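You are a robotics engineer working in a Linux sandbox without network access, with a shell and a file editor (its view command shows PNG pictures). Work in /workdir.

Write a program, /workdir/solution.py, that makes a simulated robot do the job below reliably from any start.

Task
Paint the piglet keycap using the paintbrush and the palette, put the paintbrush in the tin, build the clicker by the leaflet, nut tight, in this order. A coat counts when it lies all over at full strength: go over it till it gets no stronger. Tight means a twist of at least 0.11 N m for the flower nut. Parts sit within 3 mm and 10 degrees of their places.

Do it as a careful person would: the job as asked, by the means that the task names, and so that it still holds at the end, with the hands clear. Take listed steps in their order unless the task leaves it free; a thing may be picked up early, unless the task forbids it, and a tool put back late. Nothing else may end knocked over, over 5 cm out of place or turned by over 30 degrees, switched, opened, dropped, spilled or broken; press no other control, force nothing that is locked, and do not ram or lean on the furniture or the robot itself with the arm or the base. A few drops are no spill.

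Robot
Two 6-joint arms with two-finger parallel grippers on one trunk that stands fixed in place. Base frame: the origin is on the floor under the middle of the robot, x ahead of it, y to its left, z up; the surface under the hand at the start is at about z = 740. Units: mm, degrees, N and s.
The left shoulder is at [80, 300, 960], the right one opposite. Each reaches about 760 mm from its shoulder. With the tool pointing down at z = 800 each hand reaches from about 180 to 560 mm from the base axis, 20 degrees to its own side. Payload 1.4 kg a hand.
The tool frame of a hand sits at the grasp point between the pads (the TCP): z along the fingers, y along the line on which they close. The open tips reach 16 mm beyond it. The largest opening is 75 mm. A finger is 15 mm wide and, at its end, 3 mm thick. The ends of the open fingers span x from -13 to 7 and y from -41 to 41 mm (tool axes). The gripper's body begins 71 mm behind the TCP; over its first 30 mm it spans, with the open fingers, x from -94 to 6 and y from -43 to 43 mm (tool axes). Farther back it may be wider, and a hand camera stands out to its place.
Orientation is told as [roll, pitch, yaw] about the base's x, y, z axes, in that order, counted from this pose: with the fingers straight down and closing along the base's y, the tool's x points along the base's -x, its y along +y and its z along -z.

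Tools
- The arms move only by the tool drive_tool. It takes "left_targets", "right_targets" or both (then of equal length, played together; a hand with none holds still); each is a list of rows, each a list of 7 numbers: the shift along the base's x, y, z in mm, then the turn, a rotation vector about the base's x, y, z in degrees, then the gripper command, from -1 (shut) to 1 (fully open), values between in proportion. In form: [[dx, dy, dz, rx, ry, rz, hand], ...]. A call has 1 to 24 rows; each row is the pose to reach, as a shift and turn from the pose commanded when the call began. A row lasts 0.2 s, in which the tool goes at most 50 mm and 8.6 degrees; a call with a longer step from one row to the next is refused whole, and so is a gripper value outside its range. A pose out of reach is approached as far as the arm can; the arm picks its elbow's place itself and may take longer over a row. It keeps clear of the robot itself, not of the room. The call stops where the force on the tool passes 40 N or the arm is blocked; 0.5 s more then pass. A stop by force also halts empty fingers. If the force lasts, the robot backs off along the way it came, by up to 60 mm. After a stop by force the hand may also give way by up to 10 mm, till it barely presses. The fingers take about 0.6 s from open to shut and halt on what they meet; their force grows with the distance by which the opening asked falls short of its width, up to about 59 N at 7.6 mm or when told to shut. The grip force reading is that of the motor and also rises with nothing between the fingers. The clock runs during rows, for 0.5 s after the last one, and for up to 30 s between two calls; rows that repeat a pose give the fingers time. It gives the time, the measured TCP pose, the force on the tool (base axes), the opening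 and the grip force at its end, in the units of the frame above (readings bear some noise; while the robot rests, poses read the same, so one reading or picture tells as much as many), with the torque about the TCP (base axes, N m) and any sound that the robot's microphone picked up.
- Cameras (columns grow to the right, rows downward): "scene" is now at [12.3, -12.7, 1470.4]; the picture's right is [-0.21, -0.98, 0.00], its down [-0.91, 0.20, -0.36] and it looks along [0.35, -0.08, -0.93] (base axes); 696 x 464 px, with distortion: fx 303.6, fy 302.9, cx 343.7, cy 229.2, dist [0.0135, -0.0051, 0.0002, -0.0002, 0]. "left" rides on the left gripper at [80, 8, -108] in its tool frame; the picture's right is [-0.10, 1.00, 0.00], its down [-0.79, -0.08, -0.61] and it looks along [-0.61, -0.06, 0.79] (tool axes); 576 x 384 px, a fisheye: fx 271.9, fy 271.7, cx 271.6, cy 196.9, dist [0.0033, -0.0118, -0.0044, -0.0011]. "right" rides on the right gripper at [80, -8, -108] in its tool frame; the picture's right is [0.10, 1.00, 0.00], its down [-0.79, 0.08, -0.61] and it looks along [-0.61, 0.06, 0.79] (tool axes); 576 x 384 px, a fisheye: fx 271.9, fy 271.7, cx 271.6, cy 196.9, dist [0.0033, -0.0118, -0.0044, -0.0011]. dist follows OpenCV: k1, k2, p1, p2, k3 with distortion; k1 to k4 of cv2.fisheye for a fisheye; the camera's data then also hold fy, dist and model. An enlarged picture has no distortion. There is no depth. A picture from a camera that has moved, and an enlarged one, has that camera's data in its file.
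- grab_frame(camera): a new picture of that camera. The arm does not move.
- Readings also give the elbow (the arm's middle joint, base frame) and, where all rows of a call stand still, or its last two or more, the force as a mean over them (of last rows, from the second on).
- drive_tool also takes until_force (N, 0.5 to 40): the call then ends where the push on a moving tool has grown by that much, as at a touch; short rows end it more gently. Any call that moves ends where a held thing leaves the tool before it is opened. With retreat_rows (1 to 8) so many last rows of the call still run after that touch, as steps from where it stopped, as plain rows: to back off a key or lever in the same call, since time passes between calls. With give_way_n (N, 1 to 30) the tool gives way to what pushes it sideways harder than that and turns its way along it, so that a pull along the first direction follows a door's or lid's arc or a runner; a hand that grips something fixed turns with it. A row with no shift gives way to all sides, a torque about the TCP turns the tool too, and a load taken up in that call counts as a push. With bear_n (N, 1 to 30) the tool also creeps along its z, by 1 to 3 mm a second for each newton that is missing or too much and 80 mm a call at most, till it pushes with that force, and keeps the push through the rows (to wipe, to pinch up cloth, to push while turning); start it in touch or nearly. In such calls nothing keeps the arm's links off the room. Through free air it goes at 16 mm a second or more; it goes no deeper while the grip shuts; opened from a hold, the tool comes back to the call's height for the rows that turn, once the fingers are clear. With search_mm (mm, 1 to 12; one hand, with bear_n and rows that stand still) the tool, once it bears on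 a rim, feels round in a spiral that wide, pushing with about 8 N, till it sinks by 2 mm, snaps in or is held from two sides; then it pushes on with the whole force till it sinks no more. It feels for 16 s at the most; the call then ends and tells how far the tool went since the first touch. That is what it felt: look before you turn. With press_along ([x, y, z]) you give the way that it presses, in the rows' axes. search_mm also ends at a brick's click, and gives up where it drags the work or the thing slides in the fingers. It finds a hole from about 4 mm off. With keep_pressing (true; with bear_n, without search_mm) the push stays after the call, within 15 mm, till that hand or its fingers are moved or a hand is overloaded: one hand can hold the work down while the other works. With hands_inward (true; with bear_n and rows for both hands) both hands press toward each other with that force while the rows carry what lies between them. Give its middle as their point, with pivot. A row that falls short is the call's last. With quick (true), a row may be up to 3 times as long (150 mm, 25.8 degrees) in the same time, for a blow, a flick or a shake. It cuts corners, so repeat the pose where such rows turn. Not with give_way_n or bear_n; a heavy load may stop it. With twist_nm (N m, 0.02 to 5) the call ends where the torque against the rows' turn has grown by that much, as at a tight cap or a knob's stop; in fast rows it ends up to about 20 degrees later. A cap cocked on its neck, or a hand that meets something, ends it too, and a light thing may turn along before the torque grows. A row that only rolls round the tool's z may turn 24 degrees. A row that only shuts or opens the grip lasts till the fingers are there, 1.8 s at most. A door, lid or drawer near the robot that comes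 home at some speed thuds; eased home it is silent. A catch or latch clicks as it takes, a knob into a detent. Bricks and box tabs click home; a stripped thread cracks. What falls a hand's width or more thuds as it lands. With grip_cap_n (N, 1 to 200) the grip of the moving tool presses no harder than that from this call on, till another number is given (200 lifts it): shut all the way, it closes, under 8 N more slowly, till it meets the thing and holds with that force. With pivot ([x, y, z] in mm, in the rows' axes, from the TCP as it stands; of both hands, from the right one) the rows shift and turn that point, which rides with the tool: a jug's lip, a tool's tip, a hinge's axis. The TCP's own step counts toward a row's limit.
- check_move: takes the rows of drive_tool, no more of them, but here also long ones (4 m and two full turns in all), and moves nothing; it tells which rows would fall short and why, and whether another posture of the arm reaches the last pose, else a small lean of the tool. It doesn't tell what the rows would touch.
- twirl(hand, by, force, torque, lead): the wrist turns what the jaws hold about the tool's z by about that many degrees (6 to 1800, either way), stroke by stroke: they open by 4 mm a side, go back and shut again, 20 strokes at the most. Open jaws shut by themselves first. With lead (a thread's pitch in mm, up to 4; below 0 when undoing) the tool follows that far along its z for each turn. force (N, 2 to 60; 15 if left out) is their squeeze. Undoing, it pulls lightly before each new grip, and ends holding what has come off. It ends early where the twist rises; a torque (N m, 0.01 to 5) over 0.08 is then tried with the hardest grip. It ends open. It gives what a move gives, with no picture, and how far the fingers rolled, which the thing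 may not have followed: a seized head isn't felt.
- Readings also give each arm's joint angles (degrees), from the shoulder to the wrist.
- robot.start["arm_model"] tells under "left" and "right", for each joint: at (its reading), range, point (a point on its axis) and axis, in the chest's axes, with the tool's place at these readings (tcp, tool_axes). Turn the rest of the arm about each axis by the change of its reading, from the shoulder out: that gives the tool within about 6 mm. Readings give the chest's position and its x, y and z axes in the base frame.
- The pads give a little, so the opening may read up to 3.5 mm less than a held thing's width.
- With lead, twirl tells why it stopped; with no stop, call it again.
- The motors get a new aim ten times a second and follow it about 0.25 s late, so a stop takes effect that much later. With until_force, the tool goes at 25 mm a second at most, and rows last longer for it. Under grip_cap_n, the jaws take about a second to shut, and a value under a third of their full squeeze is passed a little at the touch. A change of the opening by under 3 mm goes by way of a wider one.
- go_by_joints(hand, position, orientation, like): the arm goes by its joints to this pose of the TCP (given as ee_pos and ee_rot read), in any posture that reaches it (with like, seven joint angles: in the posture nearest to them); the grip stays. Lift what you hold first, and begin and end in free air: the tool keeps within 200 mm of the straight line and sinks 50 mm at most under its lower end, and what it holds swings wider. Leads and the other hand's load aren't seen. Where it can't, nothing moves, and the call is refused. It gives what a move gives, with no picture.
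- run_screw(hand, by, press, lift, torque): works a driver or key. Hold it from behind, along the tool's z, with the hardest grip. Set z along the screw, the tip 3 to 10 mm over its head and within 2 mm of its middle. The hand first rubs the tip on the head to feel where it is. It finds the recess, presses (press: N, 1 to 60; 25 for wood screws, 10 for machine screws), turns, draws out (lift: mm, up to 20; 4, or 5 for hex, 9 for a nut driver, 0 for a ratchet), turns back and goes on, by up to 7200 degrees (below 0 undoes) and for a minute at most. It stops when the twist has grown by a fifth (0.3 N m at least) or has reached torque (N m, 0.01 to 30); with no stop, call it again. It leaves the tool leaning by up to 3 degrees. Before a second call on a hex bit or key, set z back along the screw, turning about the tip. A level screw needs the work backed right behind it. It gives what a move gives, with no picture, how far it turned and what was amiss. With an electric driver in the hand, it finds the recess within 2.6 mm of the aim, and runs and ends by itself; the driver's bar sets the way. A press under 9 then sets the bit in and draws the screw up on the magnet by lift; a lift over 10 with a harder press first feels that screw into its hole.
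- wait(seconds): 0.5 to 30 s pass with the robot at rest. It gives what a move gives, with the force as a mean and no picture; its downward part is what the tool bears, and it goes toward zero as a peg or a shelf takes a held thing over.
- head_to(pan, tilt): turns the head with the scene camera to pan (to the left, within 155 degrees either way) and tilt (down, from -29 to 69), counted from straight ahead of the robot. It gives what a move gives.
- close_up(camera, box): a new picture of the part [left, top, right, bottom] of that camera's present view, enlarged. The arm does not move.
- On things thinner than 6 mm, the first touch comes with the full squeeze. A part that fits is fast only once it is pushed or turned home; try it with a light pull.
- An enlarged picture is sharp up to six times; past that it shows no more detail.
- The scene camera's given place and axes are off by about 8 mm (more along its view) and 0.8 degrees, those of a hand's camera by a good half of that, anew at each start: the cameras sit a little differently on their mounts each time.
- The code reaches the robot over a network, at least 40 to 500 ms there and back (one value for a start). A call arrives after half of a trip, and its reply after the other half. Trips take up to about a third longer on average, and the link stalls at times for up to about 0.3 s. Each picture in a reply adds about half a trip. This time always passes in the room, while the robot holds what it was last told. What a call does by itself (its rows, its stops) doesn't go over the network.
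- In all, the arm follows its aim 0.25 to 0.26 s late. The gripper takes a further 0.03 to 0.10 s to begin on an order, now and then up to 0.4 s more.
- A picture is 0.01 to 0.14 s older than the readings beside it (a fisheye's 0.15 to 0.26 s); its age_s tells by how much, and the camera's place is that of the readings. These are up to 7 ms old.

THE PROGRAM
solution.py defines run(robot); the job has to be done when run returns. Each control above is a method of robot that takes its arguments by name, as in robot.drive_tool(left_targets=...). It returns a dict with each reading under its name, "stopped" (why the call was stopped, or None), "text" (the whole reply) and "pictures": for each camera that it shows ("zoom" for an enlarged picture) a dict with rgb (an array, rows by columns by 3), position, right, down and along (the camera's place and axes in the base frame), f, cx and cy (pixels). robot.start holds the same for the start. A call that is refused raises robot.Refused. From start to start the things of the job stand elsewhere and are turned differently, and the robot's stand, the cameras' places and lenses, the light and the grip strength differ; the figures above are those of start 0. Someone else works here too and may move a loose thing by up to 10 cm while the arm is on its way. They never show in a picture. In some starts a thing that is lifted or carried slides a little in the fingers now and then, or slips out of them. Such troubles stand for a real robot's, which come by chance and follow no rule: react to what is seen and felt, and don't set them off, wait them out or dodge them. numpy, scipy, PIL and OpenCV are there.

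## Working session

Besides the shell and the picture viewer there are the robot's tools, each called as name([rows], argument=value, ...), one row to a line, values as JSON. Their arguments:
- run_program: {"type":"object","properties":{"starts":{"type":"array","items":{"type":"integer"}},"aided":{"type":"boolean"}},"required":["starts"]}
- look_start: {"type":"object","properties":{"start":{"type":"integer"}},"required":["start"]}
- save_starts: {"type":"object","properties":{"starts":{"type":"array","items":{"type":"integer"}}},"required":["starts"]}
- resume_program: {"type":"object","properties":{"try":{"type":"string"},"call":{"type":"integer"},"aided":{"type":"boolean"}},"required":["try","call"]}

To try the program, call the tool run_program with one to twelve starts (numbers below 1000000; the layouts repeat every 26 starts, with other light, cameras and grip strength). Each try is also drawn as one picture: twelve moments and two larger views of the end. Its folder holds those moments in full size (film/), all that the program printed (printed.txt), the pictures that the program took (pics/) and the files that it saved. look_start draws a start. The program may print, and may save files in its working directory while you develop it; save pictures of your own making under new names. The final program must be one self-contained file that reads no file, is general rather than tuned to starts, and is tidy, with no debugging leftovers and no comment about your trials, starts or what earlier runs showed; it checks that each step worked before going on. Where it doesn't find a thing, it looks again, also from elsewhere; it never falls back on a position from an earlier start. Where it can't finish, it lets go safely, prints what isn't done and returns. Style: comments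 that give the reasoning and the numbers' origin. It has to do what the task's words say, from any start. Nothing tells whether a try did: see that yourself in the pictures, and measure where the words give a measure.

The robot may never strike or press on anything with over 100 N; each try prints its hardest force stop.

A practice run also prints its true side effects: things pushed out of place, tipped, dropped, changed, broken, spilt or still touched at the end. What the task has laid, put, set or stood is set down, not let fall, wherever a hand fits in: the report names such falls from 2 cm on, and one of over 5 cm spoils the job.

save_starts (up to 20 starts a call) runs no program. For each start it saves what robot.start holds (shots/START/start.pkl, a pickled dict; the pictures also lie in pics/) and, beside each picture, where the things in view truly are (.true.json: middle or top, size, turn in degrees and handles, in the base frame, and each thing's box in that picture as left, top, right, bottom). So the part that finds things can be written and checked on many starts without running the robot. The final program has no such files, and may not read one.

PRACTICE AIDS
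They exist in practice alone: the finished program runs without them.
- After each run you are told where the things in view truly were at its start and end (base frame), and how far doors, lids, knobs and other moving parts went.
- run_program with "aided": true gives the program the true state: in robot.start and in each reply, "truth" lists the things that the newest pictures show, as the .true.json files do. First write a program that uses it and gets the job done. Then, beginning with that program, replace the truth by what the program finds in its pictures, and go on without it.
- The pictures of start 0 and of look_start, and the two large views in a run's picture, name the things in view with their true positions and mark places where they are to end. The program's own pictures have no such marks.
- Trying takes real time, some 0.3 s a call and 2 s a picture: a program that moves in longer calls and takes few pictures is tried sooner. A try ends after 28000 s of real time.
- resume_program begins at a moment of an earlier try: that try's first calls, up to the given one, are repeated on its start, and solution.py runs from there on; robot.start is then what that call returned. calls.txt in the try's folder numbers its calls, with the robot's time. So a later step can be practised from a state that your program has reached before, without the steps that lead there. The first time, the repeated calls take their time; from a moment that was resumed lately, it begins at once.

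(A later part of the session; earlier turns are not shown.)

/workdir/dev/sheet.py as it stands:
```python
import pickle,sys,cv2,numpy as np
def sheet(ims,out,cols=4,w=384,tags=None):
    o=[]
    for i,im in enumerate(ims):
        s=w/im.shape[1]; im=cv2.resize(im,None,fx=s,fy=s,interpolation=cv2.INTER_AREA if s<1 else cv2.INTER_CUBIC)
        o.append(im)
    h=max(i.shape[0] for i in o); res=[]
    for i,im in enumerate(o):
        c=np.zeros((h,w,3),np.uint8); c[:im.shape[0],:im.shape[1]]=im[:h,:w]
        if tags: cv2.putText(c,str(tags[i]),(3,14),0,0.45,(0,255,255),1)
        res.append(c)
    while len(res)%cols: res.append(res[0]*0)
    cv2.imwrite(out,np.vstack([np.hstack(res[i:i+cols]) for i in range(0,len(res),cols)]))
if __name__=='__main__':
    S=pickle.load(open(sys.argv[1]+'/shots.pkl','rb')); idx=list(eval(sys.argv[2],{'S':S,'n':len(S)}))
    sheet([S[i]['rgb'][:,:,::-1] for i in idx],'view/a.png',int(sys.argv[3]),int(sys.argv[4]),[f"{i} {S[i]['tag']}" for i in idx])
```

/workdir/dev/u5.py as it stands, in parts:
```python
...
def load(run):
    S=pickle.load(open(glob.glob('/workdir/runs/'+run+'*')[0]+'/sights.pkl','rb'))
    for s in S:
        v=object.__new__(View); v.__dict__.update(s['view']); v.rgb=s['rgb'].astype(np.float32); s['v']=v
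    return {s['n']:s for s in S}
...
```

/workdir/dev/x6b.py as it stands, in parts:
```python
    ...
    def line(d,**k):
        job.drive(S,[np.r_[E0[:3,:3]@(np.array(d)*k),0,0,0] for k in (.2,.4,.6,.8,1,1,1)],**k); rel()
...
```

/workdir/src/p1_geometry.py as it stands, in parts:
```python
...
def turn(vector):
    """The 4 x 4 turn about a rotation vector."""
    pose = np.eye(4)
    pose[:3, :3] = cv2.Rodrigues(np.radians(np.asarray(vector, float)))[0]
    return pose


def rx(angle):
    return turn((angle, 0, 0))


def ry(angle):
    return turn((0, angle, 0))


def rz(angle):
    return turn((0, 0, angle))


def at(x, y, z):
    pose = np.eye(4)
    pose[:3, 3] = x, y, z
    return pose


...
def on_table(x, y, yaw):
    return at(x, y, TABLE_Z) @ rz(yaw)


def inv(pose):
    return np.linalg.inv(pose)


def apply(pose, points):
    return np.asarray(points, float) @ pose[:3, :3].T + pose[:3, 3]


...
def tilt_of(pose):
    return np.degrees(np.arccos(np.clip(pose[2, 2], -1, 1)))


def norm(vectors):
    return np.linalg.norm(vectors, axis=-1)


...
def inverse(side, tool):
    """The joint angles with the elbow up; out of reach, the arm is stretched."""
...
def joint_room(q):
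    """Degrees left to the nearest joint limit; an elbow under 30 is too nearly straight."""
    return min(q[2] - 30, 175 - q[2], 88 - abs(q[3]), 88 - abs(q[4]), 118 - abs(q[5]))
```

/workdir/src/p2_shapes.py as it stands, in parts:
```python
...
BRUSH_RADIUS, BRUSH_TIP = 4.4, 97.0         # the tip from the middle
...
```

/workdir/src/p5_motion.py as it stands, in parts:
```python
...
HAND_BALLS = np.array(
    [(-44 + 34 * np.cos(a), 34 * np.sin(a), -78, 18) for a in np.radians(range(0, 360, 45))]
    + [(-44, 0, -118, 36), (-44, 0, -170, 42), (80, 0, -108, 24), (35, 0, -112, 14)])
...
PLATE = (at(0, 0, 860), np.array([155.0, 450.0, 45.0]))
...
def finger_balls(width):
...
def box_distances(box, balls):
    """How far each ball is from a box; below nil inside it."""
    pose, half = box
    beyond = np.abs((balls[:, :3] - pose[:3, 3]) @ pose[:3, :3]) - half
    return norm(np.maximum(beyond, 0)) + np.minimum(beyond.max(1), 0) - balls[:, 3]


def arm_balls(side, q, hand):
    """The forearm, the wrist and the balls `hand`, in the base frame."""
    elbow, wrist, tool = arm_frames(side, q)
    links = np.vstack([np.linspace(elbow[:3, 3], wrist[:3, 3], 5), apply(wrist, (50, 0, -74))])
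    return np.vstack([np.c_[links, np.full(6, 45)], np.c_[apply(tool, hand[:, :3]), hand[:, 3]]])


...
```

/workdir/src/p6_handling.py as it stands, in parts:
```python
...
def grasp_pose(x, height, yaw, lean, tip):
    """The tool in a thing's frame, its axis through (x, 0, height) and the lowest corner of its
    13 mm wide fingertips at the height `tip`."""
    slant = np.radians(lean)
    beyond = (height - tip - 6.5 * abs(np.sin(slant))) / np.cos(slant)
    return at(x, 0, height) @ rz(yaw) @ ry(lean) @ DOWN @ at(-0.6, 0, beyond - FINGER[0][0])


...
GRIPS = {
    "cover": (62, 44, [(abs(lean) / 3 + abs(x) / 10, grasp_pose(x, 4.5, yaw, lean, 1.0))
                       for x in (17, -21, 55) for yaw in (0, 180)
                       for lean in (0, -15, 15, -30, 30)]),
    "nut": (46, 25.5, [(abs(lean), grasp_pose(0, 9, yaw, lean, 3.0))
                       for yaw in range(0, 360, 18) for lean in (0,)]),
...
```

View /workdir/view/a.png

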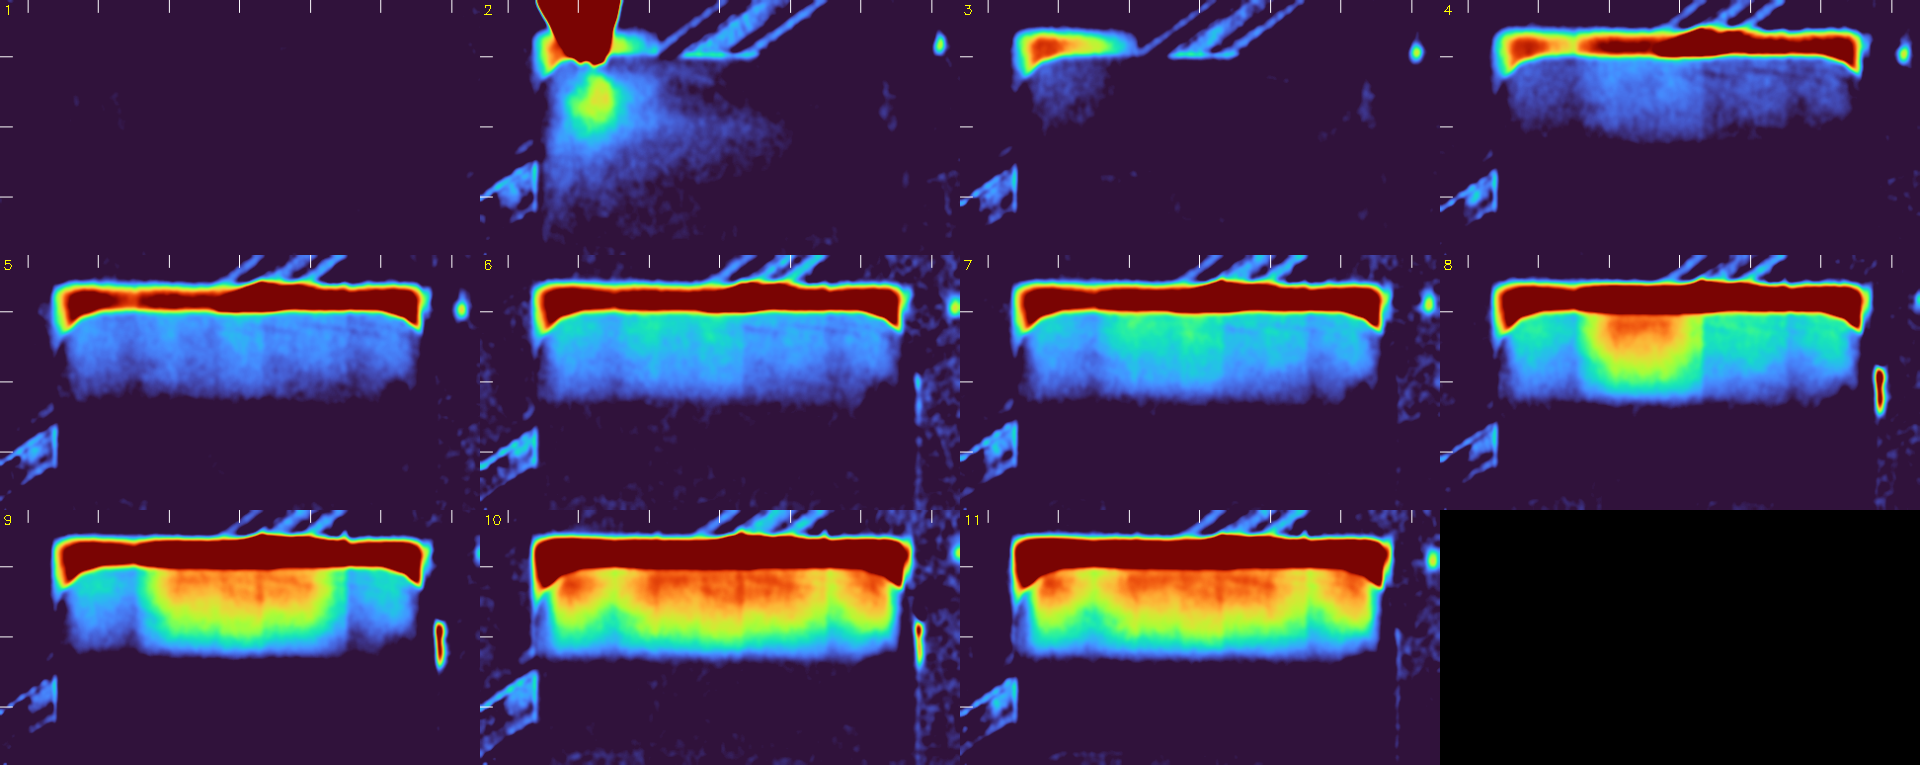

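```bash
cd /workdir
cat > dev/u8.py <<'E'
from v import *
from scipy.optimize import minimize
def brush_at(tip,az,inc,roll=0): return at(*tip)@rz(az)@ry(inc)@rx(roll)@at(-BRUSH_TIP,0,-BRUSH_RADIUS)
GB=GRIPS['brush'][2][0][1]
WALL=at(-14.5,0,6.75)@ry(-90)
hb=np.vstack([HAND_BALLS,finger_balls(8)[::3],np.c_[apply(inv(GB),[(x,0,4.4) for x in range(-100,50,15)]),np.full(10,4)]])
hl=np.vstack([HAND_BALLS,finger_balls(29)[::3]])
def ev(p,lean,xyz,tmax,show=False):
    E=at(*xyz)@turn((p[0],p[1],0))@rz(p[2]); L=E@grasp_pose(3,7,0,lean,2); W=E@WALL
    Rt=W@turn((p[3],p[4],0))@rz(p[5])@brush_at((0,0,0),0,90)@GB
    ql,qr=inverse('left',L),inverse('right',Rt)
    a,b=arm_balls('left',ql,hl),arm_balls('right',qr,hb)
    ap=(norm(a[:,None,:3]-b[:,:3])-a[:,3:]-b[:,3]).min()
    pl=min(box_distances(PLATE,a).min(),box_distances(PLATE,b).min())
    low=min((a[:22,2]-a[:22,3]).min(),(b[:,2]-b[:,3]).min())-778
    far=max((a[:,0]+a[:,3]).max(),(b[:,0]+b[:,3]).max())
    off=norm(p[3:5]); m=min(joint_room(ql),joint_room(qr),ap-20,pl-10,low+5,15)
    if show: print(np.round(p),'ql',ql.round(),'qr',qr.round(),'apart',round(ap),'plate',round(pl),'low',round(low),'far',round(far),'off',round(off),'tilt',round(tilt_of(E)))
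    return -m+off/6+max(0,tilt_of(E)-tmax)
rng=np.random.default_rng(0)
for xyz,tmax in (((330,40,760),0),((330,40,760),20),((330,40,790),20),((330,40,790),0),((330,100,790),20),((300,-30,790),20)):
  print(xyz,tmax); res=[]; lean=-10
  for i in range(8):
    p=np.r_[rng.normal(0,5,2),rng.uniform(30,110),rng.normal(0,15,2),rng.choice([-100,80,180])]
    r=minimize(ev,p,args=(lean,xyz,tmax),method='Nelder-Mead',options=dict(maxfev=700,initial_simplex=np.vstack([p,p+np.eye(6)*20]))); res.append((r.fun,r.x))
  for f,p in sorted(res,key=lambda r:r[0])[:3]: print(round(f,1),end=' '); ev(p,lean,xyz,tmax,True)
E
time python3 dev/u8.py
```

```text
(330, 40, 760) 0
12.0 [  0.  -0.  61.   9.   9. -67.] ql [-42.  35. 105.  42.  10. 103.] qr [  18.   55.  104.   64.   56. -128.] apart 49 plate 100 low -15 far 466 off 12 tilt 0
15.1 [ -0.  -0.  40.  -1.  31. -98.] ql [-41.  35. 105.  38.  10.  82.] qr [ 30.  48. 158. -91.  70.  83.] apart 12 plate 0 low -15 far 425 off 31 tilt 0
16.0 [  0.  -0.  15.  20.  31. 275.] ql [-42.  36. 105.  34.   8.  56.] qr [ 32.  42. 159. -78.  66.  93.] apart 34 plate 0 low -15 far 428 off 37 tilt 0
(330, 40, 760) 20
9.8 [-4. -1. 86. -0.  0. 39.] ql [-41.  33. 110.  40.   6. 127.] qr [  38.   31.  161.  -56.   -3. -119.] apart 34 plate 2 low -15 far 411 off 0 tilt 4
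10.4 [ 1. -2. 79.  2.  6. 36.] ql [-43.  34. 107.  43.  11. 123.] qr [  43.   27.  161.  -50.  -11. -127.] apart 18 plate 1 low -14 far 407 off 7 tilt 2
11.1 [-8. -2. 89.  1.  1. 21.] ql [-40.  30. 115.  34.   3. 129.] qr [  33.   20.  147.  -15.    5. -117.] apart 9 plate 77 low -16 far 407 off 2 tilt 8
(330, 40, 790) 20
-12.2 [-14.  14.  72.  12.  11.  78.] ql [-32.  36. 100.  51. -10. 103.] qr [ 49.   9. 159. -38. -26. -97.] apart 35 plate 25 low 11 far 468 off 17 tilt 20
-11.8 [ -8.  18.  37.  -0.  19. 265.] ql [-33.  42.  91.  55.  -8.  69.] qr [ 30.  27. 159. -67.  69.  78.] apart 36 plate 25 low 13 far 487 off 19 tilt 20
-10.9 [-16.  11.  60. -15.  20. 258.] ql [-32.  33. 106.  43. -10.  91.] qr [ 28.  19. 150. -28.  73. 103.] apart 35 plate 47 low 13 far 462 off 24 tilt 20
(330, 40, 790) 0
-1.2 [-6.  5. 66. 30.  6. 60.] ql [-38.  32. 104.  47.   2. 104.] qr [ 35.  21. 161. -54.  -0. -99.] apart 34 plate 24 low 14 far 438 off 30 tilt 8
5.7 [-9.  6. 74. 16. 10. 69.] ql [-36.  31. 105.  46.  -1. 110.] qr [ 44.  16. 163. -54. -17. -98.] apart 28 plate 20 low 13 far 440 off 18 tilt 11
6.6 [ -7.   2.  63.  43.  57. 161.] ql [-38.  29. 108.  41.   3. 101.] qr [ 22.  35. 141. -75.  60. -21.] apart 33 plate 92 low 8 far 428 off 71 tilt 8
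(330, 100, 790) 20
-15.0 [-15.  13.  45.   0.   0. -90.] ql [-23.  30. 111.  41. -10.  69.] qr [ 37.  39. 149. -67.  69. 103.] apart 72 plate 29 low 12 far 473 off 0 tilt 20
-14.9 [-17.   6.  48.  -0.   1. -97.] ql [-24.  24. 119.  32.  -8.  73.] qr [ 35.  44. 148. -73.  73. 103.] apart 71 plate 31 low 11 far 451 off 1 tilt 18
-13.9 [-10.  17.  46.  -0.   6. -86.] ql [-25.  35. 103.  50.  -7.  70.] qr [ 35.  34. 146. -53.  73. 103.] apart 58 plate 44 low 12 far 486 off 6 tilt 20
(300, -30, 790) 20
-10.9 [ -8.  18.  61.  23.  -8. -39.] ql [-43.  45.  84.  61.  -9. 103.] qr [   8.   50.  105.   73.   38. -102.] apart 52 plate 115 low 11 far 480 off 24 tilt 20
-10.0 [-18.   4.  57.  24. -18. -60.] ql [-45.  30. 110.  32.  -6. 103.] qr [   8.   50.  107.   73.   40. -103.] apart 69 plate 79 low 10 far 475 off 30 tilt 19
-7.5 [ -9. -18.  47.  36.  -3. -79.] ql [-56.  25. 117.  22.  20. 103.] qr [   9.   51.  106.   75.   39. -105.] apart 66 plate 23 low 8 far 478 off 36 tilt 20
real	0m23.290s
user	0m23.322s
sys	0m0.104s
```

```bash
cd /workdir && cat > dev/plan.py <<'E'
from v import *
import json
def layout(s):
    T={}
    for f in glob.glob(f'/workdir/shots/{s}/pics/*.true.json'):
        for t in json.load(open(f))['things']:
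            if 'centre' in t and 'size' in t: T[t['name']]=t
    return T
if __name__=='__main__':
    ims=[]
    for s in range(26):
        T=layout(s); im=np.full((330,520,3),255,np.uint8)
        def px(p): return (int(260-p[1]/2),int(390-p[0]/2))
        for x in range(200,701,100): cv2.line(im,px((x,500)),px((x,-500)),(225,225,225))
        for y in range(-400,401,100): cv2.line(im,px((150,y)),px((750,y)),(225,225,225) if y else (170,170,170))
        for n,t in T.items():
            sz=t['size'][:2]; P=on_table(*t['centre'][:2],t['yaw'])
            if n=='paintbrush': sz=(9,200)
            if n=='leaflet': pass
            c={'clicker base':(0,160,0),'clicker cover':(0,190,230),'flower nut':(0,0,220),'piglet keycap':(255,0,255),'paintbrush':(0,0,200),'palette':(200,120,200)}.get(n,(120,120,120))
            pts=np.array([px(apply(P,(a*sz[0]/2,b*sz[1]/2,0))) for a,b in((1,1),(1,-1),(-1,-1),(-1,1))])
            cv2.polylines(im,[pts],True,c,2)
            if n in('clicker base','clicker cover'): cv2.circle(im,px(apply(P,(85,0,0))),4,c,-1)
            if n=='paintbrush': cv2.circle(im,px(apply(P,(0,97,0))),4,c,-1)
        ims.append(im)
    sheet(ims,'view/b.png',5,400,[str(i) for i in range(26)])
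E
python3 dev/plan.py
```

```text
(no output)
```

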